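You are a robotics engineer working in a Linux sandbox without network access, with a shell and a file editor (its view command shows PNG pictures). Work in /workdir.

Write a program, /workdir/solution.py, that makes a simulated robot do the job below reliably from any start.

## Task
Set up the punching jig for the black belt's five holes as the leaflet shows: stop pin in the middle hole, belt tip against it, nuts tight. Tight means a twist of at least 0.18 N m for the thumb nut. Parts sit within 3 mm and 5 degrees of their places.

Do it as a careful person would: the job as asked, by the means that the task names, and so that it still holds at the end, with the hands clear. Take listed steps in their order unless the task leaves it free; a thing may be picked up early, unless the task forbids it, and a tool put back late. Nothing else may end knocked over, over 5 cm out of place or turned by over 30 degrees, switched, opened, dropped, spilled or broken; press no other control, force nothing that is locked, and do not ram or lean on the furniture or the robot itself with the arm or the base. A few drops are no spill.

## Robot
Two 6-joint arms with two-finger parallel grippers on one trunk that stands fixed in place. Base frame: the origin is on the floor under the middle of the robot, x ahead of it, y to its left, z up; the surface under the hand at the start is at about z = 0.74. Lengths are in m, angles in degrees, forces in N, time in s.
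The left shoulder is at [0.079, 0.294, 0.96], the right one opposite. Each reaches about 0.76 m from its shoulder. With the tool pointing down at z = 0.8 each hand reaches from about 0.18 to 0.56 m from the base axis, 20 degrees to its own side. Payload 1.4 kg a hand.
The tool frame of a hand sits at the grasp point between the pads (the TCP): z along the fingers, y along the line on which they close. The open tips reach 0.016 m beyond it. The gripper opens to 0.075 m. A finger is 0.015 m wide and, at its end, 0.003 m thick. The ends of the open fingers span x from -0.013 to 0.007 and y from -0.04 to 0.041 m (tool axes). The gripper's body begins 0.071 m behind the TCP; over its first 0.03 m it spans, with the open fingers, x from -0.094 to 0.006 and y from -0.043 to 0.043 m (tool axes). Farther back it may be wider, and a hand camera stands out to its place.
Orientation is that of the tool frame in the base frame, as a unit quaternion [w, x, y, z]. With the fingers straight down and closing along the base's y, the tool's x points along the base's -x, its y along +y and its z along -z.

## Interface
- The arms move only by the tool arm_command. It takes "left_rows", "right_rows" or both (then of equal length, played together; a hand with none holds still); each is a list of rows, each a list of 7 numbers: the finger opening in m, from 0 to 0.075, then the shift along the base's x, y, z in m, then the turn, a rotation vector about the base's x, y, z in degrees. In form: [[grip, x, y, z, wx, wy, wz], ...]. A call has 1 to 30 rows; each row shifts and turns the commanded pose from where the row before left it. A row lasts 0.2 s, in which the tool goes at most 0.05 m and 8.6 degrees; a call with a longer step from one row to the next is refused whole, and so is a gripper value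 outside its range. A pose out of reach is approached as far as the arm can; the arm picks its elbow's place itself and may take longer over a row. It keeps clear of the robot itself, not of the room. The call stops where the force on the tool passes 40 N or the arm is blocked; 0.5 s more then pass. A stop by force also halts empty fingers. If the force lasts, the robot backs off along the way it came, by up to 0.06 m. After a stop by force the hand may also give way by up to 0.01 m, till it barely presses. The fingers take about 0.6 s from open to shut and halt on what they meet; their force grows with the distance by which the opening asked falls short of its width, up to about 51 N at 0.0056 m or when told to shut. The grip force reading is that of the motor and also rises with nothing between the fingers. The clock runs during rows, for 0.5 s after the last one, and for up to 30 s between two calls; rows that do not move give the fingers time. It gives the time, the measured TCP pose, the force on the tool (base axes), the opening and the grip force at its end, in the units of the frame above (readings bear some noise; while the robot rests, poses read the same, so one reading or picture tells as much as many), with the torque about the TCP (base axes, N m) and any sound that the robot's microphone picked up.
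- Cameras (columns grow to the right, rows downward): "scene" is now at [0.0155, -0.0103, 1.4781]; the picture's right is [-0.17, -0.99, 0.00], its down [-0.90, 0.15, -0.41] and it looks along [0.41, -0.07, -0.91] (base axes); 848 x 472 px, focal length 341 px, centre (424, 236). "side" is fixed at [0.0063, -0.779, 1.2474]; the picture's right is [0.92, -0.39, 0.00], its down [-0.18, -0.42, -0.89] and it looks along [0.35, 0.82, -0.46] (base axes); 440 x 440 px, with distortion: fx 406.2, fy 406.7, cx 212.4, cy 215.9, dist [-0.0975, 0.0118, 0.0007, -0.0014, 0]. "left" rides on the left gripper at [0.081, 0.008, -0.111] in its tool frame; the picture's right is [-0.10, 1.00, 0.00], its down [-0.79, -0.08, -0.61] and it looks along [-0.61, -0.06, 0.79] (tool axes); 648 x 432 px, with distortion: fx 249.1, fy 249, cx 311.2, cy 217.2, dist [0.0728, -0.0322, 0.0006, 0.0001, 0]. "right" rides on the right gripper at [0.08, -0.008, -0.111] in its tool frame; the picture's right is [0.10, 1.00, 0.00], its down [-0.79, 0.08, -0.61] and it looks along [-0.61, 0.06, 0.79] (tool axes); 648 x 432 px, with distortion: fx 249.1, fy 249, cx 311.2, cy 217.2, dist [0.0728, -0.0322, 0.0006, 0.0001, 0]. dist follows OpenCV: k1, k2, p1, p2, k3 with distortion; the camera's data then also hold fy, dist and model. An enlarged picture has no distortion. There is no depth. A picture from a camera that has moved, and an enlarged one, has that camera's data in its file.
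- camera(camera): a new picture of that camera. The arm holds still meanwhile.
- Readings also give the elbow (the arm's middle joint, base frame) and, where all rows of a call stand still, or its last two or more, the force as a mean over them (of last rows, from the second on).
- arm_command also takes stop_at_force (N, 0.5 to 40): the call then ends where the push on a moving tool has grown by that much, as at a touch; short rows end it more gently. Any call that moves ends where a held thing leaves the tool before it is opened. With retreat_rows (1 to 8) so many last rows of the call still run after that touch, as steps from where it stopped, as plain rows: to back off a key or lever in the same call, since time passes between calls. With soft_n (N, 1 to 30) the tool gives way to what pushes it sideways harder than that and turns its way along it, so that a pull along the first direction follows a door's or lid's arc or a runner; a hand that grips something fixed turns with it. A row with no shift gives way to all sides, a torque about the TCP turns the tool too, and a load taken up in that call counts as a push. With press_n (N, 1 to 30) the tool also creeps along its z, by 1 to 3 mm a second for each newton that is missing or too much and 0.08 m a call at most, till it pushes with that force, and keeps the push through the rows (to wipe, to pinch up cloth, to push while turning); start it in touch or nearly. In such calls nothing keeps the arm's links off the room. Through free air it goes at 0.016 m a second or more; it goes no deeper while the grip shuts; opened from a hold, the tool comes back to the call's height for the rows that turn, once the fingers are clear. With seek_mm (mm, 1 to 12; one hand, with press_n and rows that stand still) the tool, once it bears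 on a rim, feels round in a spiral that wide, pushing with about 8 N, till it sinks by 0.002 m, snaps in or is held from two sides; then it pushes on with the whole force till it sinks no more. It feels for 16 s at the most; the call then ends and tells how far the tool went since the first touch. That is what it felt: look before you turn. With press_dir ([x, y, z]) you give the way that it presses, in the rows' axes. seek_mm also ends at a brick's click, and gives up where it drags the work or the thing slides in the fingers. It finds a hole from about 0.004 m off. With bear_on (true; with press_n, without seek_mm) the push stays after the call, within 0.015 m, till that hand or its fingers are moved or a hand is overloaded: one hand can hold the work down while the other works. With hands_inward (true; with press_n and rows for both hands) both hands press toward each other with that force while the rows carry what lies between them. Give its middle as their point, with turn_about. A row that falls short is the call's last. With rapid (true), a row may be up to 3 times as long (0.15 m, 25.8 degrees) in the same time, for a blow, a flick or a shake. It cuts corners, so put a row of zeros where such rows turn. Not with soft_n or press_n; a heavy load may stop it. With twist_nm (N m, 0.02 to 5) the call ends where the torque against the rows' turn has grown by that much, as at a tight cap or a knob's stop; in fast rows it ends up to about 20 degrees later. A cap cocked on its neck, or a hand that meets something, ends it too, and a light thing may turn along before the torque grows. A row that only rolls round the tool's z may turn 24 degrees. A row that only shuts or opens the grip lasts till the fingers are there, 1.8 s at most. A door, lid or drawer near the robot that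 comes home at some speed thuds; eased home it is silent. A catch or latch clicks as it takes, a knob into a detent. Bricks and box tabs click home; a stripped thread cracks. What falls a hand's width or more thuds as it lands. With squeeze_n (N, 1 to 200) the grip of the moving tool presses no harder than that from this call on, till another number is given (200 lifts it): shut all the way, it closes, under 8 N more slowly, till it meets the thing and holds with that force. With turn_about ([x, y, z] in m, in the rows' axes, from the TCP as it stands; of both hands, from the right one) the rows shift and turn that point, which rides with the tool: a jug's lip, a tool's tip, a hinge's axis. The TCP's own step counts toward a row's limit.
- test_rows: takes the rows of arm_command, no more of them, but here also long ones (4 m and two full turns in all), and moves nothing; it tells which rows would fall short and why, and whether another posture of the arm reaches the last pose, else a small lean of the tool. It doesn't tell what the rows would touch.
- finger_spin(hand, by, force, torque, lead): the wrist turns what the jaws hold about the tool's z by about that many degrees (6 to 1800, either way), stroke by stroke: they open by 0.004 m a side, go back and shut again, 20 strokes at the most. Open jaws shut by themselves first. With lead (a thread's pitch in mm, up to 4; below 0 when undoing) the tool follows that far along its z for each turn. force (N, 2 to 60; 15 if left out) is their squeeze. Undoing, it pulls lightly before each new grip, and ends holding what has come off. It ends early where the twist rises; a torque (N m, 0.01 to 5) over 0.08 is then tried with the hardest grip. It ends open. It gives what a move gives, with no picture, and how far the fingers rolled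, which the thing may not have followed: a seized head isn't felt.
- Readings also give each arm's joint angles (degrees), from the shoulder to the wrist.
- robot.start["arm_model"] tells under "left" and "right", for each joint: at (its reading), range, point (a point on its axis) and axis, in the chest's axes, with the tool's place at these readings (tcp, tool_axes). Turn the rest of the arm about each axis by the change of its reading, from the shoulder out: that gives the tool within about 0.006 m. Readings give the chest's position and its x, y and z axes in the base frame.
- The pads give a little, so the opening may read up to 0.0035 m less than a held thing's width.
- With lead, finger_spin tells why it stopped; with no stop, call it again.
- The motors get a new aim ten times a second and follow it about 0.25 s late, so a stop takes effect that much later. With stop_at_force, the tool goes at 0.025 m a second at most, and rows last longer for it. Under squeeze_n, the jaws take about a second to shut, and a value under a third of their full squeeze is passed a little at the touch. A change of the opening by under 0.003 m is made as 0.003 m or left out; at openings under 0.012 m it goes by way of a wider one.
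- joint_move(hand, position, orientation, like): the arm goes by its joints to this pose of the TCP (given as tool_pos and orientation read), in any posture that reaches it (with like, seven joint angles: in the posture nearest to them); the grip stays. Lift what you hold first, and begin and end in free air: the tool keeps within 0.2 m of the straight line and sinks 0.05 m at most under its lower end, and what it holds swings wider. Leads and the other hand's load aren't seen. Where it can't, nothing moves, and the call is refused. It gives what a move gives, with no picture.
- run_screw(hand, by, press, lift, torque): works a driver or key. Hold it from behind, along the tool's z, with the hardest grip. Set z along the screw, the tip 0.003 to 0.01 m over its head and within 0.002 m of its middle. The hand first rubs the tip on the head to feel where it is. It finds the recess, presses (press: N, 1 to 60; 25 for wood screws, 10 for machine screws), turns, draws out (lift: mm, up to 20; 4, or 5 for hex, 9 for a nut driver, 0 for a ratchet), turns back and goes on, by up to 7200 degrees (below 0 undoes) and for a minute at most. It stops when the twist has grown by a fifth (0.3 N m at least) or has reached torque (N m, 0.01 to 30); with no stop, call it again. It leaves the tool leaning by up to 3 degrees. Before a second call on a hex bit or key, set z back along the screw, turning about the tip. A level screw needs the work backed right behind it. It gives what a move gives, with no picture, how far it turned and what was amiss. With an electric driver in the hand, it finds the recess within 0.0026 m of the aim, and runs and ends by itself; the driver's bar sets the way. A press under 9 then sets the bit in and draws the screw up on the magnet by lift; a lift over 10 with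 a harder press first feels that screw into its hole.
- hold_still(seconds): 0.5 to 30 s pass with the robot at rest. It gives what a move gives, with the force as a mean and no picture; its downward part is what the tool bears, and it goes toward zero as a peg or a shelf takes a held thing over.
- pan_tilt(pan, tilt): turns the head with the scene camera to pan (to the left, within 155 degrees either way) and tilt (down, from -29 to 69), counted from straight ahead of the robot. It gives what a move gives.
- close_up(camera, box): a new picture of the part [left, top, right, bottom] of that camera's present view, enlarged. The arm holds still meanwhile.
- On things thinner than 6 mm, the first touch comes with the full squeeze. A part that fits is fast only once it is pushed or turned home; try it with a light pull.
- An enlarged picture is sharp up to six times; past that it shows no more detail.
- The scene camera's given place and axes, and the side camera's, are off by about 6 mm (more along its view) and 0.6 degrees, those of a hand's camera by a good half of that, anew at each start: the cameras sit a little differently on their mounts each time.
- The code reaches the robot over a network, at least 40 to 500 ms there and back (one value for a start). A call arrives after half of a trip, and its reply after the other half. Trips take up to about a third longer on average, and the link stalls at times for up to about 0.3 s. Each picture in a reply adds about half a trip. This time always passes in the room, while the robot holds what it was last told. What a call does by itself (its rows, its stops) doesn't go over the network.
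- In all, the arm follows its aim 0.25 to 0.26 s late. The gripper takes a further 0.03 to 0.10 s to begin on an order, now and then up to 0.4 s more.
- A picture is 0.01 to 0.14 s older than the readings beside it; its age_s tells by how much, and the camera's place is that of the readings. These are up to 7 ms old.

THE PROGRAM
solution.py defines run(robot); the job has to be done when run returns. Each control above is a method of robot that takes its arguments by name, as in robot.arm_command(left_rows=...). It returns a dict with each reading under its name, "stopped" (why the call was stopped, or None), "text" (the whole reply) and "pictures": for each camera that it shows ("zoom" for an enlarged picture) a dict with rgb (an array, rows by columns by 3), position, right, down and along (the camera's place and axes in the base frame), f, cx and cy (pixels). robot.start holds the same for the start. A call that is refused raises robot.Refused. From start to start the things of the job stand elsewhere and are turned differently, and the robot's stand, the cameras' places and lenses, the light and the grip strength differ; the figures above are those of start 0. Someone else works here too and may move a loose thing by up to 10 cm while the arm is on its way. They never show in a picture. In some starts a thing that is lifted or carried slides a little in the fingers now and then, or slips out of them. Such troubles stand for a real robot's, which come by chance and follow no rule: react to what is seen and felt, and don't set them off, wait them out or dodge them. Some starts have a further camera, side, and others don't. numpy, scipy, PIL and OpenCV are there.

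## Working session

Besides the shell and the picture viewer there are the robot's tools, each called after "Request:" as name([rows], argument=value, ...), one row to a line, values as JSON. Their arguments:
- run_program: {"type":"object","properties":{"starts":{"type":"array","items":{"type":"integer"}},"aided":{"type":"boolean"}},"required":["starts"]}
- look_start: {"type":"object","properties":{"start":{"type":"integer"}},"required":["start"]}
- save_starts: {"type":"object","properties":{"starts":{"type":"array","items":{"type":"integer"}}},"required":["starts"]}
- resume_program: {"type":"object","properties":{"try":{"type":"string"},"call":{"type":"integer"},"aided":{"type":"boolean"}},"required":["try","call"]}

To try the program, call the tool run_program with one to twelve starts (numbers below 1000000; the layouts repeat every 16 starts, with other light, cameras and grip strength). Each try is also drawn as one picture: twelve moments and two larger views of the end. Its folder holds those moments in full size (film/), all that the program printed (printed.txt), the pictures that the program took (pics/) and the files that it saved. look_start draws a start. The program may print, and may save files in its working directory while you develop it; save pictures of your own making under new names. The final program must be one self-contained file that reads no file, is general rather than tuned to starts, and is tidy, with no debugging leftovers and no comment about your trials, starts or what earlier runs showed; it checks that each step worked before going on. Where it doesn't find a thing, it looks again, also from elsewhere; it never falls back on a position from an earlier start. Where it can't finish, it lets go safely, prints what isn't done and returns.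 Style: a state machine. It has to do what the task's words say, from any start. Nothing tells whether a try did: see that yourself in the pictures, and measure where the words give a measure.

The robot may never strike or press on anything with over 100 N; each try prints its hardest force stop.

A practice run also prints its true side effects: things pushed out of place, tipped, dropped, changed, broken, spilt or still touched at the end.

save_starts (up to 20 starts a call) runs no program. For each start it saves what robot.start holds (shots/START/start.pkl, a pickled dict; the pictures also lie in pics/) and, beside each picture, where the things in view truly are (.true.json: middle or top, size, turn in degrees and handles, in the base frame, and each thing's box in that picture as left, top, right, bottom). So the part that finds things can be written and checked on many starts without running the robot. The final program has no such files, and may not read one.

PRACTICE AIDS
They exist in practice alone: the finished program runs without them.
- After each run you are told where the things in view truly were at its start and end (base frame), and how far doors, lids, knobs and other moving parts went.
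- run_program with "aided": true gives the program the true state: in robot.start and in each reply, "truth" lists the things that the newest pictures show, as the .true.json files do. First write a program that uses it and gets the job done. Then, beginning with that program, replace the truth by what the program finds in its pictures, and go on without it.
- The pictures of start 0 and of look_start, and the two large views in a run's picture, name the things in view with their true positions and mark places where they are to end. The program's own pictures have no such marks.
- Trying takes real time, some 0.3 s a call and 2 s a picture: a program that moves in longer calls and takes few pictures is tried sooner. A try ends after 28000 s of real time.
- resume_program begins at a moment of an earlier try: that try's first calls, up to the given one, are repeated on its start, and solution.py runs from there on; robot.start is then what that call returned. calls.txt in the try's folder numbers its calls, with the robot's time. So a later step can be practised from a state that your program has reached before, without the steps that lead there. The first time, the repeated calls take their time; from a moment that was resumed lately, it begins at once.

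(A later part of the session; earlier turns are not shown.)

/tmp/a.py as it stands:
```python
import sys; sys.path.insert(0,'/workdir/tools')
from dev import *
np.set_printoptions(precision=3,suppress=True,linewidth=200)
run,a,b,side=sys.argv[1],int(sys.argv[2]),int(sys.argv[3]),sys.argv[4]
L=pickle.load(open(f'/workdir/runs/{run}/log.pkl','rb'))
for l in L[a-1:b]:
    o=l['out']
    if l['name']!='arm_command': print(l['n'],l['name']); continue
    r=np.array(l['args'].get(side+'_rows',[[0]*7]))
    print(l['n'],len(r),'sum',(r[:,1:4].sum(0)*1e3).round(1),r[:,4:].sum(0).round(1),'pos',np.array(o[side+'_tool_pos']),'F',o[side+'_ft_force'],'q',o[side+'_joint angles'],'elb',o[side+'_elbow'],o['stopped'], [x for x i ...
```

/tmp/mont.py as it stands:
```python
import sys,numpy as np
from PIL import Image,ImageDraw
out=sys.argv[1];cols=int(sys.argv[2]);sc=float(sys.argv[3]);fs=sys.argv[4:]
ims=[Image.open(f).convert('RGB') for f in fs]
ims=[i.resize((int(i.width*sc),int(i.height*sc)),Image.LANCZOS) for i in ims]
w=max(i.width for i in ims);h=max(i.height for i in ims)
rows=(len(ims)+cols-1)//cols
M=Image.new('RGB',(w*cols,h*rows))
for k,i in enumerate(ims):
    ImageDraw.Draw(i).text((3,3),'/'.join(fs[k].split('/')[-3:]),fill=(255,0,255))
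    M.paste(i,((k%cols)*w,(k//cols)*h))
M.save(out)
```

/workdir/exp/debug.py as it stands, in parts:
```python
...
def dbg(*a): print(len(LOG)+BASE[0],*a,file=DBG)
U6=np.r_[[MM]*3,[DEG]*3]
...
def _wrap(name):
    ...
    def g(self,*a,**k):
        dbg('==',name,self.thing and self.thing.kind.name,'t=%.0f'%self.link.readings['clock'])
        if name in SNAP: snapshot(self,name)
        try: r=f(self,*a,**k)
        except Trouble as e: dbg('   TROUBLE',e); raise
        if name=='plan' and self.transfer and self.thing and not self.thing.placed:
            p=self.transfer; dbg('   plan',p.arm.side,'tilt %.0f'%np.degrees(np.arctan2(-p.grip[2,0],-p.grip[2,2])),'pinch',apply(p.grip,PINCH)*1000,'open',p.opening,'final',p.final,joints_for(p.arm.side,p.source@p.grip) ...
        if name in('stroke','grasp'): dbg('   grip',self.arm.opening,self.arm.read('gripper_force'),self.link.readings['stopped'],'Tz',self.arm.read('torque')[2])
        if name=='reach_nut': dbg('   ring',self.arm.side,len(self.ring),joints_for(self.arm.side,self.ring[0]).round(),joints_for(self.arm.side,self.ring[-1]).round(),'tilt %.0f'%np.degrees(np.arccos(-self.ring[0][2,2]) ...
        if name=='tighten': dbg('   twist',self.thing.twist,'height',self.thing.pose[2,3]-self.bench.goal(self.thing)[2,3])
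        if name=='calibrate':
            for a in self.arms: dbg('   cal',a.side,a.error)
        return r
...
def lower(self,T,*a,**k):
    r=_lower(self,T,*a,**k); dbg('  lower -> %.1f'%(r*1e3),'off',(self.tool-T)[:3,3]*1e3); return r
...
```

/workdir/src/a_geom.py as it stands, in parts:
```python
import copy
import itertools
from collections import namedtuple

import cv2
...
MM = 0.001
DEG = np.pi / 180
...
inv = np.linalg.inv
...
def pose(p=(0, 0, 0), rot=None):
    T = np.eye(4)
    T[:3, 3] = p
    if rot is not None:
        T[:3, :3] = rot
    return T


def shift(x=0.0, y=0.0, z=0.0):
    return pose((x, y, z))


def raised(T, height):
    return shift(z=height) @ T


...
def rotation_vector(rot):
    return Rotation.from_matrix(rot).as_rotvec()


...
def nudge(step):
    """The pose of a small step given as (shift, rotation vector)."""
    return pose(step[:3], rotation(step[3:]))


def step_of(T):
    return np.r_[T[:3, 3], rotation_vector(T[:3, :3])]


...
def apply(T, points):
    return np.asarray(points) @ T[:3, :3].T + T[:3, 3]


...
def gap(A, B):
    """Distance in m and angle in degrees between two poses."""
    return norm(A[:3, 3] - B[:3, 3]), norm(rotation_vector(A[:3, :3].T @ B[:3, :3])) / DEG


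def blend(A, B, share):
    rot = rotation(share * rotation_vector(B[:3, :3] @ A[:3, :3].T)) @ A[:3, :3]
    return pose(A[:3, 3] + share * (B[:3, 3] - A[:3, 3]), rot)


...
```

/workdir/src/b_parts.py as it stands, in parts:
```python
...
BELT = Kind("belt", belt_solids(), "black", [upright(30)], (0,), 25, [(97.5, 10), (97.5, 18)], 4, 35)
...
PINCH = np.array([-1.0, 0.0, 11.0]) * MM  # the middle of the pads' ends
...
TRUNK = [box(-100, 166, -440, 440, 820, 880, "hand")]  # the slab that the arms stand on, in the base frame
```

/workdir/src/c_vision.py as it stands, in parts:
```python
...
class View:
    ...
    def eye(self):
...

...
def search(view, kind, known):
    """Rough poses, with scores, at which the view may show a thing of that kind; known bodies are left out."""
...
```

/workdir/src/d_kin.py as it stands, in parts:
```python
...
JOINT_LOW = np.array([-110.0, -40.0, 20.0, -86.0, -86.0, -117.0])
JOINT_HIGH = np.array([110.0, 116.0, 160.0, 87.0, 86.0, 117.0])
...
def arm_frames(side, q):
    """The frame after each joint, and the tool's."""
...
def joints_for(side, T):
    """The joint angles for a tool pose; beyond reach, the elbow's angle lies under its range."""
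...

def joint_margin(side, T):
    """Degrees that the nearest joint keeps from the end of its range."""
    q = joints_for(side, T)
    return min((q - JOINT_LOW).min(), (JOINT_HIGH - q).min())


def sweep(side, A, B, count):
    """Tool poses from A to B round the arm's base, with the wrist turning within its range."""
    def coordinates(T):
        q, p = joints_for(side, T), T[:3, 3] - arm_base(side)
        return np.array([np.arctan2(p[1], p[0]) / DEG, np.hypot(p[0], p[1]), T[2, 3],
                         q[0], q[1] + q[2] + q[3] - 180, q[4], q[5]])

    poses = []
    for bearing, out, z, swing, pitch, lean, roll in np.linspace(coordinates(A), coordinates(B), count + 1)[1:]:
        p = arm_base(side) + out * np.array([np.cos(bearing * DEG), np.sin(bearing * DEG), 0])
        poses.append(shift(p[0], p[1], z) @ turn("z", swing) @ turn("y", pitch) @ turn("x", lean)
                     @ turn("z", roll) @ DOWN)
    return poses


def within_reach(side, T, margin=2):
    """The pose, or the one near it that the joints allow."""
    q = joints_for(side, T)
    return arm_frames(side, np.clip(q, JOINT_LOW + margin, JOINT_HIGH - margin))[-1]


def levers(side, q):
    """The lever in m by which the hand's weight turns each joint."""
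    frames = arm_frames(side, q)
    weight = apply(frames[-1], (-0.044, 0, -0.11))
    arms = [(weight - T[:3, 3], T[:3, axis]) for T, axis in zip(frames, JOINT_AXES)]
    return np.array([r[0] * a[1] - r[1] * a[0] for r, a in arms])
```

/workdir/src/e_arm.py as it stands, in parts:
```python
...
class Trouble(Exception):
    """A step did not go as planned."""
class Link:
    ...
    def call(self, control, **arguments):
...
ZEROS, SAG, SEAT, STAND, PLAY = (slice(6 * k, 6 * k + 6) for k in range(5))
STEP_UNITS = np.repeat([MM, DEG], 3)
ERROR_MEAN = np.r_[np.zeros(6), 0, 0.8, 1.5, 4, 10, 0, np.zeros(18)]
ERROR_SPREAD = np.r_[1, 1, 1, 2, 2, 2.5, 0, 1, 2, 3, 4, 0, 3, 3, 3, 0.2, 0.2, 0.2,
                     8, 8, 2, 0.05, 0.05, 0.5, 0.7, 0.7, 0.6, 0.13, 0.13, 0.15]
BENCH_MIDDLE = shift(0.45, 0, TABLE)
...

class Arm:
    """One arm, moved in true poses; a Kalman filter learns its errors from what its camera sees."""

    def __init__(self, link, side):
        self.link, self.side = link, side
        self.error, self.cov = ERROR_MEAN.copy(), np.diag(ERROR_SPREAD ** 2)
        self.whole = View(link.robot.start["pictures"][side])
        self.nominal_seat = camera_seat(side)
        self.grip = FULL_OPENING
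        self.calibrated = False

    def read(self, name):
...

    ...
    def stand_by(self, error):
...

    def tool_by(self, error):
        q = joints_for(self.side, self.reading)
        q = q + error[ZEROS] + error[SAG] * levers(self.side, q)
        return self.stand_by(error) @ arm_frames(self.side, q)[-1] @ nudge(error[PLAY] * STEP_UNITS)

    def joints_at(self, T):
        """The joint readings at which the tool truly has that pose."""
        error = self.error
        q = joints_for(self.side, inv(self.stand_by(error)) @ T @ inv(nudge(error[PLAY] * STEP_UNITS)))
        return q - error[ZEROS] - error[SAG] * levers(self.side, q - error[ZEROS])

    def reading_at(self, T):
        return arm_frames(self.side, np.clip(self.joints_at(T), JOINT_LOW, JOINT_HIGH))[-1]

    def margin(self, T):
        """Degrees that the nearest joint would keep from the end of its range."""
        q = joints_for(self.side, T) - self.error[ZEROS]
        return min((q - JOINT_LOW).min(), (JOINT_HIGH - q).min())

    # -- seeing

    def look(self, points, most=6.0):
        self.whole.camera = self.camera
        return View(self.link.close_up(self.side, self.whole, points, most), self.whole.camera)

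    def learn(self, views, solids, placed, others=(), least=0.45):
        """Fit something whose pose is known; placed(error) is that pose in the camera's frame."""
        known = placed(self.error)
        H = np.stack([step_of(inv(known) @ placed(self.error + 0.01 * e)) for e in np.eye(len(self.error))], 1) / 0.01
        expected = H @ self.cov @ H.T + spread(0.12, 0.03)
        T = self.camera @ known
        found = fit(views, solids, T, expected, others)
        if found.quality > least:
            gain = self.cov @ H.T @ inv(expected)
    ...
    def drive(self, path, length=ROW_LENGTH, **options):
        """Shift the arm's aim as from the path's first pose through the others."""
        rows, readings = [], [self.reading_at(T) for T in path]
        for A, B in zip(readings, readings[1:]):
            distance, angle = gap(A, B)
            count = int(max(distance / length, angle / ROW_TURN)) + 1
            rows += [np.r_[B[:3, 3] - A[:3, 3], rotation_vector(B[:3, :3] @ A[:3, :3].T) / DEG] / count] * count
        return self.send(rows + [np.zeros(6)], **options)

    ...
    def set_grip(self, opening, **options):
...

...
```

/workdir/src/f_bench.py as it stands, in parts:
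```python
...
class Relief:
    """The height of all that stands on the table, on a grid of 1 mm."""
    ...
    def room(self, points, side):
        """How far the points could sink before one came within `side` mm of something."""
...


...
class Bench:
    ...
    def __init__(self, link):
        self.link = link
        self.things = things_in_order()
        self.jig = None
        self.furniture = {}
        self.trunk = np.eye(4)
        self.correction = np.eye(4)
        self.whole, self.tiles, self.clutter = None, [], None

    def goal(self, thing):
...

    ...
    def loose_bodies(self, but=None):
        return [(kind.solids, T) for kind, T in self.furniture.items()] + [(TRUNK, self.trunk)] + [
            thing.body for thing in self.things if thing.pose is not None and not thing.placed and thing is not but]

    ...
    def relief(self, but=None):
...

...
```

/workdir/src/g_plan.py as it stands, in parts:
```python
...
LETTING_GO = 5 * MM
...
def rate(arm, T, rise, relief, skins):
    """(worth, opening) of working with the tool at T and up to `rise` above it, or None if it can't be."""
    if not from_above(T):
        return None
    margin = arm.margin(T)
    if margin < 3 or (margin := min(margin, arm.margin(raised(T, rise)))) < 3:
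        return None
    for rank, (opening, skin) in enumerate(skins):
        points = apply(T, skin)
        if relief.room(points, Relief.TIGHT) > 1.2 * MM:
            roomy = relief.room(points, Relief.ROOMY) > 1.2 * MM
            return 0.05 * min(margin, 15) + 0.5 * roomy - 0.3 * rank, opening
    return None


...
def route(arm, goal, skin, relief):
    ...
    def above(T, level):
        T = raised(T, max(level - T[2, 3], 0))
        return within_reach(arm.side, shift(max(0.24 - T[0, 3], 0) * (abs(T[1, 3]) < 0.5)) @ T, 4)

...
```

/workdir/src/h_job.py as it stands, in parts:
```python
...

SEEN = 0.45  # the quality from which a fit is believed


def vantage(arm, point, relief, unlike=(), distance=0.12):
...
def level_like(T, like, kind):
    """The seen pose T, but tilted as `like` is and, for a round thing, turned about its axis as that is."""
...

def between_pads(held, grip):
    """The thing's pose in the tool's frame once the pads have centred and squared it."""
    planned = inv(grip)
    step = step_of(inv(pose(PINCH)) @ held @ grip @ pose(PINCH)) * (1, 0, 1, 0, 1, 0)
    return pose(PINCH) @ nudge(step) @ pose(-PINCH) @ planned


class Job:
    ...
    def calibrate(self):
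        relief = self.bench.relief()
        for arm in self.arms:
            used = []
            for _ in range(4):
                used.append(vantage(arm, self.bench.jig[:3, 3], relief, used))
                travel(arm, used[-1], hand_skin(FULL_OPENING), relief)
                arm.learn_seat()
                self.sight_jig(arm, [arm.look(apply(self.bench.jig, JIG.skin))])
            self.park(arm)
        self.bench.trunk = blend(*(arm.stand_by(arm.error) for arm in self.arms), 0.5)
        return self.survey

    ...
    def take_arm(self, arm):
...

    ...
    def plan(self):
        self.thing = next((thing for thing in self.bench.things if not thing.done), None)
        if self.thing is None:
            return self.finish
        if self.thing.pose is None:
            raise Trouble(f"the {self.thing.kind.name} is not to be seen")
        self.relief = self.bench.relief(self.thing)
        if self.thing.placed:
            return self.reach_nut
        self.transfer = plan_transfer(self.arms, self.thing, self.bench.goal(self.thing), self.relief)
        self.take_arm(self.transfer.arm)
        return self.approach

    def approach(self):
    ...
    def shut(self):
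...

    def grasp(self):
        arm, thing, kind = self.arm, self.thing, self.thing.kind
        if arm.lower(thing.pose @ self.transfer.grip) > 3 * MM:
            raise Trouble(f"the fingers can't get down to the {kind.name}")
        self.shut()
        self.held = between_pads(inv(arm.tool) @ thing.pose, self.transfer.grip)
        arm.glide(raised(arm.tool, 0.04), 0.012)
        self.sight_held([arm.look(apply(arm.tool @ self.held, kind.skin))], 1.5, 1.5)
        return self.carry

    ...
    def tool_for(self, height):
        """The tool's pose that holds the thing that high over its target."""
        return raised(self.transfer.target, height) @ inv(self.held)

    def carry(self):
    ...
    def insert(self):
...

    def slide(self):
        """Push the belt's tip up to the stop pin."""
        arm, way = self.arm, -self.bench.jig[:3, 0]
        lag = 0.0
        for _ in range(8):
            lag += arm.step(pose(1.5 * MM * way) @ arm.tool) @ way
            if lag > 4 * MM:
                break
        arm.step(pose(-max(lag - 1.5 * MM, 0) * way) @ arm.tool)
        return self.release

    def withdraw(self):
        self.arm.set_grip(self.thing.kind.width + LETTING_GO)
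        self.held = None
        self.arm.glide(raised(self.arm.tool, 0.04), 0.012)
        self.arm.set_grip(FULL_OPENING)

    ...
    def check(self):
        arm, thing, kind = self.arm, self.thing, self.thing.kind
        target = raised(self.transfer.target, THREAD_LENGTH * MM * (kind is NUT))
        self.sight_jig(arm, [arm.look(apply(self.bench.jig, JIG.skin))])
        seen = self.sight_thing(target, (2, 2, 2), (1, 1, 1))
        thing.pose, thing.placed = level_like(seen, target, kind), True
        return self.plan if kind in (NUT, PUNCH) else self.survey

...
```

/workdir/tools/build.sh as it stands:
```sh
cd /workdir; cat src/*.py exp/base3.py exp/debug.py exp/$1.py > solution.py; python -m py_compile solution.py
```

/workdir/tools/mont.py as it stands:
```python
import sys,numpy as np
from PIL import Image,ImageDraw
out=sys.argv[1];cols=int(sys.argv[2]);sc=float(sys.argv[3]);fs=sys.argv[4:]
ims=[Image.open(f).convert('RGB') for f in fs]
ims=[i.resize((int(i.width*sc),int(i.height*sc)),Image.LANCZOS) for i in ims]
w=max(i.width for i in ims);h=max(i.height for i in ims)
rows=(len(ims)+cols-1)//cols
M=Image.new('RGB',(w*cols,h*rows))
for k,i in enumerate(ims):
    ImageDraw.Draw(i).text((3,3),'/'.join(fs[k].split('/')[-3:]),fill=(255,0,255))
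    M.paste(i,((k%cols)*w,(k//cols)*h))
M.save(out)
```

```bash
cd /workdir && cat > tools/ed.py <<'E'
def sub(f,a,b,n=1):
    f='/workdir/'+f; s=open(f).read(); assert s.count(a)>=1,(f,a); assert n==0 or s.count(a)==1,('ambiguous',f,a); open(f,'w').write(s.replace(a,b))
def cut(f,a,b,new=''):
    f='/workdir/'+f; s=open(f).read(); i=s.index(a); j=s.index(b,i) if b else len(s); open(f,'w').write(s[:i]+new+s[j:])
E
python - <<'E'
import sys; sys.path.insert(0,'/workdir/tools')
from ed import *
f='src/d_kin.py'
cut(f,'def joint_margin','def sweep','''def joint_margin(q):
    """Degrees that the nearest joint keeps from the end of its range; at a nearly straight elbow they count less."""
    return min((q - JOINT_LOW).min(), (JOINT_HIGH - q).min(), (q[2] - JOINT_LOW[2]) ** 2 / 50)


''')
cut(f,'def within_reach','def levers')
f='src/e_arm.py'
sub(f,'''ERROR_SPREAD = np.r_[1, 1, 1, 2, 2, 2.5, 0, 1, 2, 3, 4, 0, 3, 3, 3, 0.2, 0.2, 0.2,
                     8, 8, 2, 0.05, 0.05, 0.5,''','''ERROR_SPREAD = np.r_[1, 1, 1, 2.5, 2.5, 3, 0, 1, 2, 3, 4, 0, 3, 3, 3, 0.2, 0.2, 0.2,
                     10, 10, 2.5, 0.05, 0.05, 0.5,''')
sub(f,"        self.calibrated = False\n","        self.failures = []  # tool poses at which a step went wrong\n")
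cut(f,'    def tool_by','    def joints_at','''    def pose_at(self, q, error):
        q = q + error[ZEROS] + error[SAG] * levers(self.side, q)
        return self.stand_by(error) @ arm_frames(self.side, q)[-1] @ nudge(error[PLAY] * STEP_UNITS)

    def tool_by(self, error):
        return self.pose_at(joints_for(self.side, self.reading), error)

''')
cut(f,'    def reading_at','    # -- seeing','''    def reading_at(self, T):
        q = np.clip(self.joints_at(T), JOINT_LOW, JOINT_HIGH)
        return arm_frames(self.side, q)[-1] @ inv(self.pose_at(q, self.error)) @ T

    def margin(self, T):
        return joint_margin(joints_for(self.side, inv(self.stand_by(self.error)) @ T) - self.error[ZEROS])

    def within_reach(self, T, margin=2):
        """The pose, or the one near it that the joints allow."""
        if self.margin(T) > margin:
            return T
        q = np.clip(self.joints_at(T), JOINT_LOW + margin + (0, 0, 8, 0, 0, 0), JOINT_HIGH - margin)
        return self.pose_at(q, self.error)

    def clears_trunk(self, T, skin):
        """Whether the robot, which keeps the hand at a distance from its trunk, lets the tool go there."""
        if T[0, 3] > 0.33:
            return True
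        x, y, z = apply(self.reading_at(T), skin[skin[:, 0] < 10 * MM]).T
        return not np.any((x < 0.186) & (np.abs(y) < 0.46) & (np.abs(z - 0.85) < 0.05))

''')
f='src/g_plan.py'
sub(f,'''    for rank, (opening, skin) in enumerate(skins):
        points = apply(T, skin)
        if relief.room(points, Relief.TIGHT) > 1.2 * MM:
            roomy = relief.room(points, Relief.ROOMY) > 1.2 * MM
            return 0.05 * min(margin, 15) + 0.5 * roomy - 0.3 * rank, opening
''','''    failures = sum(np.abs((T - other) * (1, 1, 1, 10)).max() < 0.13 for other in arm.failures)
    for rank, (opening, skin) in enumerate(skins if failures < 2 else ()):
        points = apply(T, skin)
        if relief.room(points, Relief.TIGHT) > 1.2 * MM and all(arm.clears_trunk(raised(T, h), skin) for h in (0, rise)):
            roomy = relief.room(points, Relief.ROOMY) > 1.2 * MM
            return 0.05 * min(margin, 15) + 0.5 * roomy - 0.3 * rank - 1.5 * failures, opening
''')
s=open('/workdir/'+f).read().replace('within_reach(arm.side, ','arm.within_reach('); open('/workdir/'+f,'w').write(s)
f='src/f_bench.py'
sub(f,"        self.trunk = np.eye(4)\n","")
sub(f,"[(TRUNK, self.trunk)]","[(TRUNK, np.eye(4))]")
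f='src/h_job.py'
sub(f,"        self.bench.trunk = blend(*(arm.stand_by(arm.error) for arm in self.arms), 0.5)\n","")
sub(f,'''def between_pads(held, grip):
    """The thing's pose in the tool's frame once the pads have centred and squared it."""
    planned = inv(grip)
    step = step_of(inv(pose(PINCH)) @ held @ grip @ pose(PINCH)) * (1, 0, 1, 0, 1, 0)
    return pose(PINCH) @ nudge(step) @ pose(-PINCH) @ planned
''','''def between_pads(held, grip, pivoted=True):
    """The thing's pose in the tool's frame once the pads have centred and squared it."""
    step = step_of(pose(-PINCH) @ held @ grip @ pose(PINCH)) * (1, 0, 1, 0, pivoted, 0)
    return pose(PINCH) @ nudge(step) @ pose(-PINCH) @ inv(grip)
''')
sub(f,'''        if arm.lower(thing.pose @ self.transfer.grip) > 3 * MM:
            raise''','''        if arm.lower(thing.pose @ self.transfer.grip) > 3 * MM:
            arm.failures.append(thing.pose @ self.transfer.grip)
            raise''')
sub(f,'''        return raised(self.transfer.target, height) @ inv(self.held)
''','''        target, held = raised(self.transfer.target, height), self.held
        if self.thing.kind is BELT:  # it goes down short of the pin, and the bed levels it
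            target, held = target @ shift(BELT_GAP), between_pads(held, self.transfer.grip, pivoted=False)
        return target @ inv(held)
''')
sub(f,"SEEN = 0.45  # the quality from which a fit is believed\n","SEEN = 0.45  # the quality from which a fit is believed\nBELT_GAP = 6 * MM\n")
cut(f,'    def slide(self)','    def withdraw','''    def slide(self):
        """Let the belt come to lie flat, take it again and push its tip up to the stop pin."""
        arm, way = self.arm, -self.bench.jig[:3, 0]
        arm.set_grip(BELT.width + LETTING_GO)
        self.shut()
        start, lag = arm.tool, 0.0
        while lag < 4 * MM:
            if (arm.tool - start)[:3, 3] @ way > BELT_GAP + 5 * MM:
                raise Trouble("the belt's tip does not meet the stop pin")
            lag += arm.step(pose(1.5 * MM * way) @ arm.tool) @ way
        arm.step(pose((1.5 * MM - lag) * way) @ arm.tool)
        return self.release

''')
sub(f,'''        thing.pose, thing.placed = level_like(seen, target, kind), True
''','''        thing.pose = level_like(seen, target, kind)
        thing.placed = gap(thing.pose, target)[0] < 2.5 * MM
        if not thing.placed:
            raise Trouble(f"the {kind.name} does not sit right")
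''')
f='exp/debug.py'
sub(f,"        if name=='calibrate':","        if name=='check': dbg('   sits',step_of(inv(self.bench.goal(self.thing))@self.thing.pose)/U6)\n        if name=='calibrate':")
E
sh tools/build.sh full; python /tmp/plan.py 0 1 3 6 10 13 15
```

```text
0 46s pad:l-0/m44,29 p pin:r-20/m19,18 belt:l+60/m42,50*RELAY belt:r-0/m21,40 guide:l-0/m18,25 b nut:r+10/m30,20 b nut:r-0/m17,28 punch:r-0/m24,18 punch:r-0/m29,21 punch:r-0/m34,23 punch:r-0/m36,25 punch:r-0/m35,28 g bar:l+30/m51,51
1 29s pad:l+20/m38,46 p pin:r-90/m50,25*RELAY p pin:l-45/m27,38 belt:r-0/m44,34 guide:l+10/m20,23 b nut:r-20/m19,16 b nut:r-0/m31,16 punch:r-10/m28,15 punch:r-0/m28,20 punch:r-0/m28,23 punch:r-0/m27,25 punch:r-0/m26,16 g bar:l+20/m64,31
3 33s pad:l+30/m46,20 p pin:r-0/m29,25 belt:r-0/m20,24 guide:r+10/m36,44 b nut:r-0/m39,17 b nut:r-0/m26,30 punch:r-0/m28,17 punch:r-0/m26,20 punch:r-0/m24,23 punch:r-0/m24,26 punch:r-0/m22,29 g bar:l-0/m23,48*RELAY g bar:r-0/m24,24
6 23s pad:l+10/m45,26 p pin:r+45/m44,31 belt:r-0/m45,15 guide:l+10/m21,24 b nut:r-0/m16,24 b nut:r-0/m45,20 punch:r-0/m31,24 punch:r-0/m36,26 punch:r-0/m36,29 punch:r-0/m34,16 punch:r-0/m32,19 g bar:l+20/m56,34
10 13s pad:l+20/m54,23 p pin:r-0/m44,21 belt:r-0/m21,44 guide:r-0/m46,43 FAIL thumb nut b nut:r-0/m17,28 punch:r-0/m36,29 punch:r-0/m35,17 punch:r-0/m33,20 punch:r-0/m31,24 punch:r-0/m28,27 g bar:l+30/m50,38
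13 14s pad:l+38/m41,10 p pin:r-10/m28,12 belt:r-0/m26,32 guide:r+10/m36,35 b nut:r+20/m49,20 b nut:r-0/m16,16 punch:r-10/m16,23 punch:r-0/m9,22 punch:r+20/m27,34 punch:r+20/m28,34 punch:r+20/m24,34 g bar:l+45/m13,13
15 16s pad:l+38/m26,30 p pin:r+20/m40,16 belt:r-0/m19,18 guide:l+38/m20,28 b nut:r+20/m32,17 b nut:r-0/m37,25 punch:r-10/m22,18 punch:r-10/m18,20 punch:r-10/m14,23 punch:r+20/m29,33 punch:r+20/m24,33 g bar:l+38/m23,17
```

```bash
cd /workdir && python - <<'E'
import sys; sys.path.insert(0,'/workdir/tools')
from ed import *
f='src/e_arm.py'
cut(f,'    def clears_trunk','    # -- seeing','''    def allows(self, T):
        """Whether the robot, which keeps at a distance from itself, would let the tool come down to that pose."""
        T = shift(-4 * MM) @ T
        path = sweep(self.side, self.tool, self.within_reach(shift(0.05, 0, 0.18) @ T), 5) + [raised(T, 0.03), T]
        readings = [self.reading] + [self.reading_at(T) for T in path]
        rows = [[0.04, *row_between(A, B).tolist()] for A, B in zip(readings, readings[1:])]
        short = re.search(r"fall short: row ([\\d, ]+)", self.link.call("test_rows", **{f"{self.side}_rows": rows})["text"])
        return not short or max(map(int, re.findall(r"\\d+", short[1]))) < len(rows) - 1

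''')
sub(f,"rows += [np.r_[B[:3, 3] - A[:3, 3], rotation_vector(B[:3, :3] @ A[:3, :3].T) / DEG] / count] * count","rows += [row_between(A, B) / count] * count")
sub(f,'''class Arm:
''','''def row_between(A, B):
    return np.r_[B[:3, 3] - A[:3, 3], rotation_vector(B[:3, :3] @ A[:3, :3].T) / DEG]


class Arm:
''')
sub('src/a_geom.py',"import itertools\n","import itertools\nimport re\n")
f='src/g_plan.py'
sub(f," and all(arm.clears_trunk(raised(T, h), skin) for h in (0, rise)):",":")
f='src/h_job.py'
sub(f,'''        self.take_arm(self.transfer.arm)
        return self.approach
''','''        arm = self.transfer.arm
        for T in (self.transfer.source, self.transfer.target):
            if not arm.allows(T @ self.transfer.grip):
                arm.failures += [T @ self.transfer.grip] * 2
                return self.plan
        self.take_arm(arm)
        return self.approach
''')
E
sh tools/build.sh full
```

```text
(no output)
```

Request:
run_program(starts=[0,2,4,13])

```text
start 0: the program ran to its end; ended at 197 s after 156 calls; force stops 0; side effects: none; picture: runs/016_start0/film.png
truly, at the start (base frame, m): punching pad middle [0.464, 0.278, 0.745], turned 129.0 degrees; stop pin middle [0.425, -0.262, 0.754], turned 14.0 degrees; pointed belt blank middle [0.243, -0.081, 0.77], turned -108.0 degrees; punch guide middle [0.267, 0.252, 0.754], turned -64.0 degrees; drive punch middle [0.47, -0.233, 0.782], turned -90.0 degrees; drive punch middle [0.47, -0.269, 0.782], turned -90.0 degrees; drive punch middle [0.47, -0.305, 0.782], turned -90.0 degrees; drive punch middle [0.47, -0.341, 0.782], turned -90.0 degrees; drive punch middle [0.47, -0.377, 0.782], turned -90.0 degrees; striking bar middle [0.493, 0.168, 0.749], turned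 179.0 degrees; thumb nut middle [0.329, -0.185, 0.747], turned -115.0 degrees; thumb nut middle [0.264, -0.359, 0.747], turned -118.0 degrees; leather washer middle [0.36, 0.433, 0.745], turned -90.0 degrees; leather washer middle [0.285, 0.433, 0.745], turned -90.0 degrees; brass pommel middle [0.435, 0.433, 0.749], turned -90.0 degrees; leather washer middle [0.36, 0.497, 0.745], turned -90.0 degrees
truly, at the end (base frame, m): punching pad middle [0.396, -0.019, 0.755], turned 90.0 degrees; stop pin middle [0.425, -0.262, 0.754], turned 14.0 degrees; pointed belt blank middle [0.243, -0.081, 0.77], turned -108.0 degrees; punch guide middle [0.267, 0.252, 0.754], turned -64.0 degrees; drive punch middle [0.47, -0.233, 0.782], turned -90.0 degrees; drive punch middle [0.47, -0.269, 0.782], turned -90.0 degrees; drive punch middle [0.47, -0.305, 0.782], turned -90.0 degrees; drive punch middle [0.47, -0.341, 0.782], turned -90.0 degrees; drive punch middle [0.47, -0.377, 0.782], turned -90.0 degrees; striking bar middle [0.493, 0.168, 0.749], turned 179.0 degrees; thumb nut middle [0.329, -0.185, 0.747], turned -115.0 degrees; thumb nut middle [0.264, -0.359, 0.747], turned -118.0 degrees; brass buckle prong middle [0.282, -0.554, 0.751], turned to -0.0 degrees (shut 0.0, open 75.0); leather washer middle [0.285, 0.561, 0.745], turned -90.0 degrees; leather washer middle [0.285, 0.497, 0.745], turned -90.0 degrees; brass buckle middle [0.287, -0.598, 0.744], turned -84.0 degrees
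truly, parts that move: brass buckle prong turns from 0 (shut) to 75 (open) degrees: -0 at the start, -0 to -0 on the way, -0 at the end
check: the pad does not sit right
plan: the pad is not to be seen
plan: the pad is not to be seen
plan: the pad is not to be seen
plan: the pad is not to be seen
plan: the pad is not to be seen
plan: the pad is not to be seen
plan: the pad is not to be seen

start 2: the program ran to its end; ended at 1478 s after 931 calls; force stops 0; side effects: none; picture: runs/016_start2/film.png
truly, at the start (base frame, m): punching pad middle [0.386, 0.077, 0.745], turned -88.0 degrees; stop pin middle [0.412, -0.364, 0.754], turned 172.0 degrees; pointed belt blank middle [0.29, -0.119, 0.77], turned -85.0 degrees; punch guide middle [0.256, 0.145, 0.754], turned 60.0 degrees; drive punch middle [0.47, -0.383, 0.782], turned -90.0 degrees; drive punch middle [0.47, -0.419, 0.782], turned -90.0 degrees; drive punch middle [0.47, -0.455, 0.782], turned -90.0 degrees; drive punch middle [0.47, -0.491, 0.782], turned -90.0 degrees; drive punch middle [0.47, -0.527, 0.782], turned -90.0 degrees; striking bar middle [0.49, 0.159, 0.749], turned -110.0 degrees; thumb nut middle [0.296, -0.332, 0.747], turned 166.0 degrees; thumb nut middle [0.315, -0.435, 0.747], turned 65.0 degrees; leather washer middle [0.285, 0.283, 0.745], turned -90.0 degrees; leather washer middle [0.36, 0.283, 0.745], turned -90.0 degrees; brass buckle prong middle [0.282, -0.704, 0.751], turned to -0.0 degrees (shut 0.0, open 75.0); brass pommel middle [0.435, 0.283, 0.749], turned -90.0 degrees
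truly, at the end (base frame, m): punching pad middle [0.395, -0.17, 0.755], turned -90.0 degrees; stop pin middle [0.395, -0.056, 0.765], turned 35.0 degrees; pointed belt blank middle [0.395, -0.19, 0.79], turned -90.0 degrees; punch guide middle [0.395, -0.17, 0.778], turned 90.0 degrees; drive punch middle [0.395, -0.126, 0.799], turned -75.0 degrees; drive punch middle [0.395, -0.148, 0.799], turned -75.0 degrees; drive punch middle [0.395, -0.17, 0.799], turned -90.0 degrees; drive punch middle [0.395, -0.192, 0.799], turned 105.0 degrees; drive punch middle [0.395, -0.214, 0.799], turned -45.0 degrees; striking bar middle [0.396, -0.17, 0.837], turned -90.0 degrees; thumb nut middle [0.364, -0.23, 0.799], turned -19.0 degrees; thumb nut middle [0.426, -0.11, 0.799], turned -38.0 degrees; leather washer middle [0.285, 0.475, 0.745], turned -90.0 degrees; leather washer middle [0.285, 0.411, 0.745], turned -90.0 degrees; maul bolt middle [0.375, 0.6, 0.803], turned -90.0 degrees; small rawhide disc middle [0.27, 0.72, 0.747], turned -90.0 degrees
truly, parts that move: brass buckle prong turns from 0 (shut) to 75 (open) degrees: -0 at the start, -0 to -0 on the way, -0 at the end
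regrip: the thumb nut is not where it should be
regrip: the thumb nut is not where it should be
check: the striking bar does not sit right
plan: the striking bar is not to be seen
plan: the striking bar is not to be seen
plan: the striking bar is not to be seen
plan: the striking bar is not to be seen
plan: the striking bar is not to be seen

start 4: the program ran to its end; ended at 284 s after 166 calls; force stops 0; side effects: none; picture: runs/016_start4/film.png
truly, at the start (base frame, m): punching pad middle [0.452, 0.325, 0.745], turned -168.0 degrees; stop pin middle [0.323, -0.096, 0.754], turned -23.0 degrees; pointed belt blank middle [0.254, 0.01, 0.77], turned -96.0 degrees; punch guide middle [0.317, 0.251, 0.754], turned -83.0 degrees; drive punch middle [0.47, -0.233, 0.782], turned -90.0 degrees; drive punch middle [0.47, -0.269, 0.782], turned -90.0 degrees; drive punch middle [0.47, -0.305, 0.782], turned -90.0 degrees; drive punch middle [0.47, -0.341, 0.782], turned -90.0 degrees; drive punch middle [0.47, -0.377, 0.782], turned -90.0 degrees; striking bar middle [0.507, 0.087, 0.749], turned 71.0 degrees; thumb nut middle [0.179, -0.148, 0.747], turned 133.0 degrees; thumb nut middle [0.373, -0.341, 0.747], turned -81.0 degrees; brass buckle prong middle [0.282, -0.554, 0.751], turned to -0.0 degrees (shut 0.0, open 75.0); brass buckle middle [0.287, -0.598, 0.744], turned -84.0 degrees; belt keeper middle [0.405, -0.57, 0.747], turned -75.0 degrees; leather washer middle [0.36, 0.433, 0.745], turned -90.0 degrees
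truly, at the end (base frame, m): punching pad middle [0.394, -0.02, 0.755], turned 90.0 degrees; stop pin middle [0.323, -0.096, 0.754], turned -23.0 degrees; pointed belt blank middle [0.254, 0.01, 0.77], turned -96.0 degrees; punch guide middle [0.317, 0.251, 0.754], turned -83.0 degrees; drive punch middle [0.47, -0.233, 0.782], turned -90.0 degrees; drive punch middle [0.47, -0.269, 0.782], turned -90.0 degrees; drive punch middle [0.47, -0.305, 0.782], turned -90.0 degrees; drive punch middle [0.47, -0.341, 0.782], turned -90.0 degrees; drive punch middle [0.47, -0.377, 0.782], turned -90.0 degrees; striking bar middle [0.507, 0.087, 0.749], turned 71.0 degrees; thumb nut middle [0.179, -0.148, 0.747], turned 133.0 degrees; thumb nut middle [0.373, -0.341, 0.747], turned -81.0 degrees; brass buckle prong middle [0.282, -0.554, 0.751], turned to -0.0 degrees (shut 0.0, open 75.0); leather washer middle [0.285, 0.561, 0.745], turned -90.0 degrees; brass buckle middle [0.287, -0.598, 0.744], turned -84.0 degrees; leather washer middle [0.285, 0.497, 0.745], turned -90.0 degrees
truly, parts that move: brass buckle prong turns from 0 (shut) to 75 (open) degrees: -0 at the start, -0 to -0 on the way, -0 at the end
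check: the pad does not sit right
plan: the pad is not to be seen
plan: the pad is not to be seen
plan: the pad is not to be seen
plan: the pad is not to be seen
plan: the pad is not to be seen
plan: the pad is not to be seen
plan: the pad is not to be seen

start 13: the program ran to its end; ended at 405 s after 309 calls; force stops 0; side effects: none; picture: runs/016_start13/film.png
truly, at the start (base frame, m): punching pad middle [0.526, 0.142, 0.745], turned -88.0 degrees; stop pin middle [0.488, -0.391, 0.754], turned 11.0 degrees; pointed belt blank middle [0.317, -0.132, 0.77], turned -106.0 degrees; punch guide middle [0.35, 0.094, 0.754], turned -93.0 degrees; drive punch middle [0.57, -0.333, 0.782], turned -90.0 degrees; drive punch middle [0.57, -0.369, 0.782], turned -90.0 degrees; drive punch middle [0.57, -0.405, 0.782], turned -90.0 degrees; drive punch middle [0.57, -0.441, 0.782], turned -90.0 degrees; drive punch middle [0.57, -0.477, 0.782], turned -90.0 degrees; striking bar middle [0.578, 0.115, 0.749], turned -91.0 degrees; thumb nut middle [0.422, -0.148, 0.747], turned -169.0 degrees; thumb nut middle [0.32, -0.433, 0.747], turned 164.0 degrees; leather washer middle [0.385, 0.333, 0.745], turned -90.0 degrees; leather washer middle [0.46, 0.333, 0.745], turned -90.0 degrees; leather washer middle [0.385, 0.397, 0.745], turned -90.0 degrees; brass buckle prong middle [0.382, -0.654, 0.751], turned to -0.0 degrees (shut 0.0, open 75.0)
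truly, at the end (base frame, m): punching pad middle [0.494, -0.12, 0.755], turned -90.0 degrees; stop pin middle [0.495, -0.006, 0.765], turned -123.0 degrees; pointed belt blank middle [0.494, -0.14, 0.79], turned -90.0 degrees; punch guide middle [0.35, 0.094, 0.754], turned -93.0 degrees; drive punch middle [0.57, -0.333, 0.782], turned -90.0 degrees; drive punch middle [0.57, -0.369, 0.782], turned -90.0 degrees; drive punch middle [0.57, -0.405, 0.782], turned -90.0 degrees; drive punch middle [0.57, -0.441, 0.782], turned -90.0 degrees; drive punch middle [0.57, -0.477, 0.782], turned -90.0 degrees; striking bar middle [0.578, 0.115, 0.749], turned -91.0 degrees; thumb nut middle [0.422, -0.148, 0.747], turned -169.0 degrees; thumb nut middle [0.32, -0.433, 0.747], turned 164.0 degrees; leather washer middle [0.385, 0.525, 0.745], turned -90.0 degrees; leather washer middle [0.385, 0.461, 0.745], turned -90.0 degrees; brass buckle prong middle [0.382, -0.654, 0.751], turned to -0.0 degrees (shut 0.0, open 75.0); brass buckle middle [0.387, -0.698, 0.744], turned -84.0 degrees
truly, parts that move: brass buckle prong turns from 0 (shut) to 75 (open) degrees: -0 at the start, -0 to -0 on the way, -0 at the end
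grasp: the right arm was stopped: stopped in row 5 (right hand): the held thing left the tool; the commanded pose is now the measured one
check: the belt does not sit right
plan: the belt is not to be seen
plan: the belt is not to be seen
plan: the belt is not to be seen
plan: the belt is not to be seen
plan: the belt is not to be seen
plan: the belt is not to be seen
```

```bash
cd /workdir; for s in 0 4 13; do grep -B4 "does not sit" runs/016_start$s/debug.txt | cut -c1-150; done; grep "sits\|TROUBLE\|twist\|ring\|lower ->" runs/016_start2/debug.txt | cut -c1-150
```

```text
96 == release pad t=154
99 == check pad t=158
100   fit 56 H jig q0.76 426 [-0.98 -1.25  0.24 -0.1   0.06 -0.13]
101   fit 57 H pad q0.56 107 [ 0.21 -0.13 -2.56  0.06 -0.08  0.06]
101    TROUBLE the pad does not sit right
110 == release pad t=212
113 == check pad t=217
114   fit 68 H jig q0.72 425 [ 0.46 -0.01  0.27 -0.17 -0.   -0.03]
115   fit 69 H pad q0.65 107 [-0.62 -1.32 -2.29 -0.25 -0.14  0.02]
115    TROUBLE the pad does not sit right
263 == release belt t=354
266 == check belt t=358
267   fit 101 H jig q0.65 498 [-0.57  0.42  0.3   0.03  0.02  0.11]
268   fit 102 H belt q0.71 117 [-0.63  2.16 -1.18 -0.17 -0.06  0.01]
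268    TROUBLE the belt does not sit right
84   lower -> 0.3 off [-0.91 -0.77  0.32]
106   lower -> -0.4 off [ 0.52 -0.32 -0.11]
111    sits [ -1.06   0.21  -0.87   0.     0.   179.99]
137   lower -> -0.4 off [-0.44  0.25 -0.43]
159   lower -> 0.8 off [-0.35  0.96  1.05]
164    sits [-0.39 -0.46  1.16  0.    0.   15.  ]
191   lower -> -0.5 off [-0.3   0.08 -0.5 ]
211   lower -> -1.4 off [ 0.58  1.15 -1.01]
226    sits [ 0.27 -0.08 -1.2   0.    0.    0.42]
252   lower -> -3.2 off [-0.54  0.13 -3.23]
283   lower -> -0.5 off [ 0.13 -0.45 -0.31]
288    sits [  -0.38   -0.09    0.14   -0.     -0.   -179.75]
312   lower -> -0.4 off [-0.44  0.08 -0.35]
330   lower -> -1.0 off [-0.   -0.96 -0.83]
335    sits [ 0.38 -0.33  6.86  0.    0.   15.  ]
348   lower -> 0.2 off [ 0.24 -0.36  0.16]
348    ring right 26 [20. 36. 96. 43. 30. 81.] [ 34.  36.  96.  43. -30. -81.] tilt 30
435    twist 0.41994440895900464 height -0.0005006572755203997
454   lower -> -1.0 off [ 0.19  0.63 -1.03]
472   lower -> -1.1 off [ 0.28 -0.57 -0.96]
477    sits [-0.18 -0.24  7.9   0.    0.    0.  ]
487   lower -> -0.3 off [ 0.44  0.42 -0.31]
487    ring right 26 [ 20.  20. 122.  38.  -0.  94.] [  7.  26. 112.  41.  -0. -43.] tilt 0
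505    TROUBLE the thumb nut is not where it should be
524   lower -> -0.2 off [ 0.48 -0.33 -0.15]
524    ring right 26 [ 20.  20. 122.  38.  -0.  94.] [  7.  26. 112.  41.  -0. -43.] tilt 0
563    TROUBLE the thumb nut is not where it should be
581   lower -> 0.0 off [0.27 0.24 0.01]
581    ring right 26 [ 20.  20. 122.  38.  -0.  94.] [  7.  26. 112.  41.  -0. -43.] tilt 0
603    twist 0.3018749670182194 height -0.0001914972735603815
624   lower -> 0.5 off [-0.4  -0.31  0.52]
650   lower -> 1.1 off [-0.61  1.01  1.5 ]
655    sits [-0.57 -0.47  1.31  0.    0.   15.  ]
668   lower -> -0.1 off [-0.48 -0.49 -0.14]
694   lower -> 0.9 off [-0.71  1.13  1.25]
699    sits [-0.76 -0.34  1.66  0.    0.   15.  ]
714   lower -> -1.5 off [-0.65  0.89 -1.53]
739   lower -> 0.4 off [-0.46  1.16  0.49]
744    sits [-0.32 -0.32  1.19  0.    0.    0.  ]
764   lower -> -1.8 off [-1.46  0.05 -1.84]
790   lower -> 1.0 off [0.03 0.02 1.33]
795    sits [-0.35 -0.09  1.18  0.    0.    0.  ]
814   lower -> -0.7 off [-0.26  0.44 -0.75]
839   lower -> 0.7 off [0.04 0.53 0.96]
844    sits [-0.6  -0.15  1.39  0.    0.    0.  ]
867   lower -> -0.5 off [ 0.77  0.13 -0.55]
891   lower -> -7.8 off [ 0.89  1.19 -7.36]
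896    TROUBLE the striking bar does not sit right
907    TROUBLE the striking bar is not to be seen
913    TROUBLE the striking bar is not to be seen
919    TROUBLE the striking bar is not to be seen
925    TROUBLE the striking bar is not to be seen
931    TROUBLE the striking bar is not to be seen
```

View /workdir/runs/016_start2/film.png

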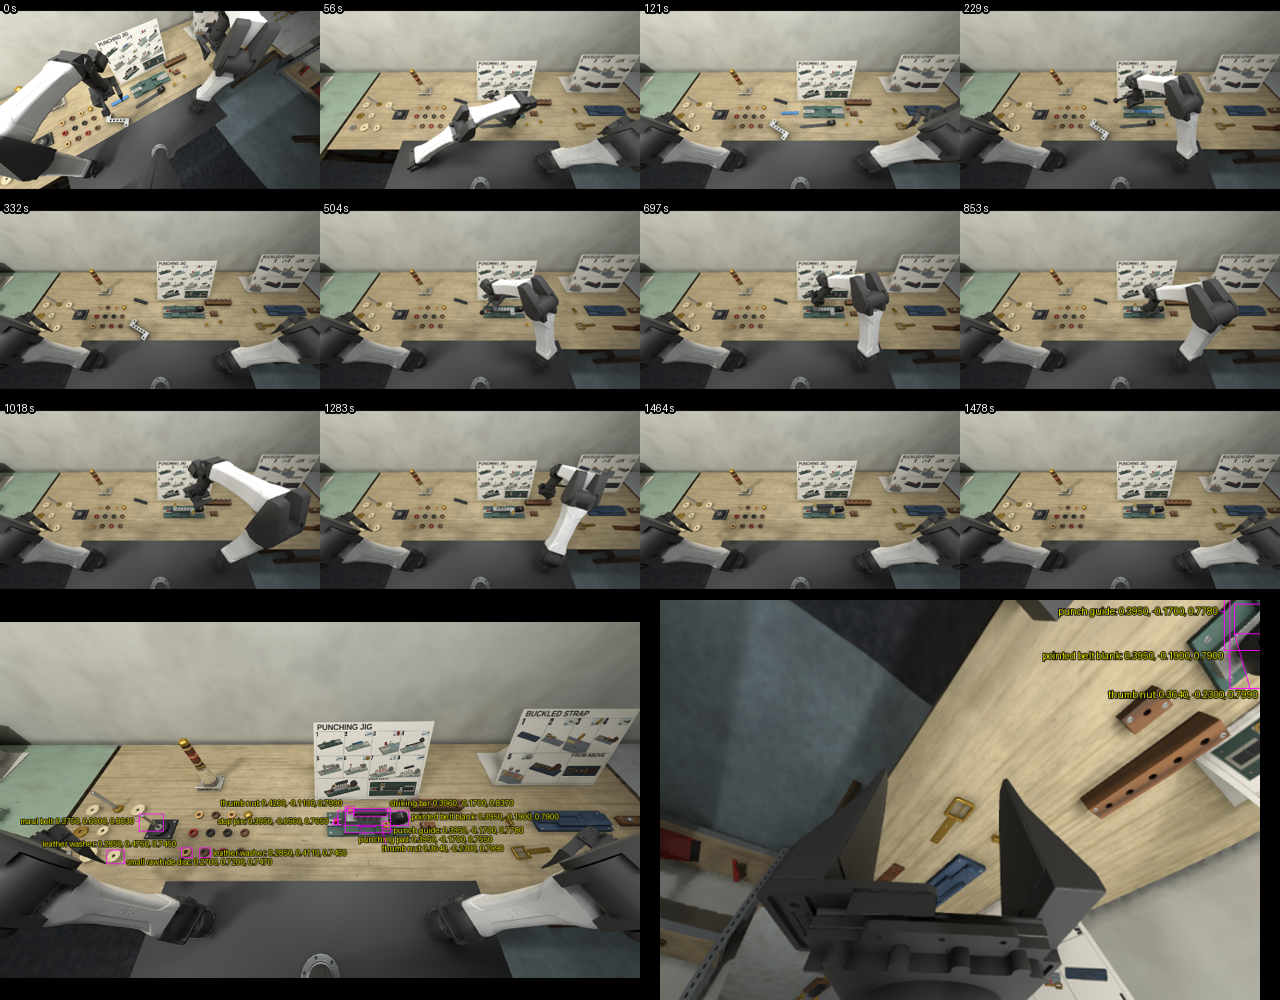

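```bash
cd /workdir && grep -B3 "^505\|^563\|^896" runs/016_start2/debug.txt | grep fit | cut -c1-110; f() { n=$(grep -B3 "^$2 .*TROUBLE" runs/$1/debug.txt | grep "fit" | tail -1 | awk '{printf "%03d",$3}'); ls runs/$1/fits/${n}_*; }; python tools/mont.py /tmp/m.png 2 1 runs/016_start0/fits/057_pad.jpg runs/016_start4/fits/069_pad.jpg runs/016_start13/fits/102_belt.jpg $(f 016_start2 505) $(f 016_start2 563) $(f 016_start2 896)
```

```text
505   fit 139 H nut q0.39 235 [-0.07  0.01 -1.11 -0.44 -0.29 -0.  ]
563   fit 143 H nut q0.44 241 [-0.2   0.17  0.05 -0.82  0.04 -0.  ]
895   fit 201 H jig q0.35 564 [-0.22 -0.21 -0.33  0.    0.02  0.02]
896   fit 202 H bar q0.95 164 [ 0.61  1.26 -8.07  0.26  0.27 -0.17]
```

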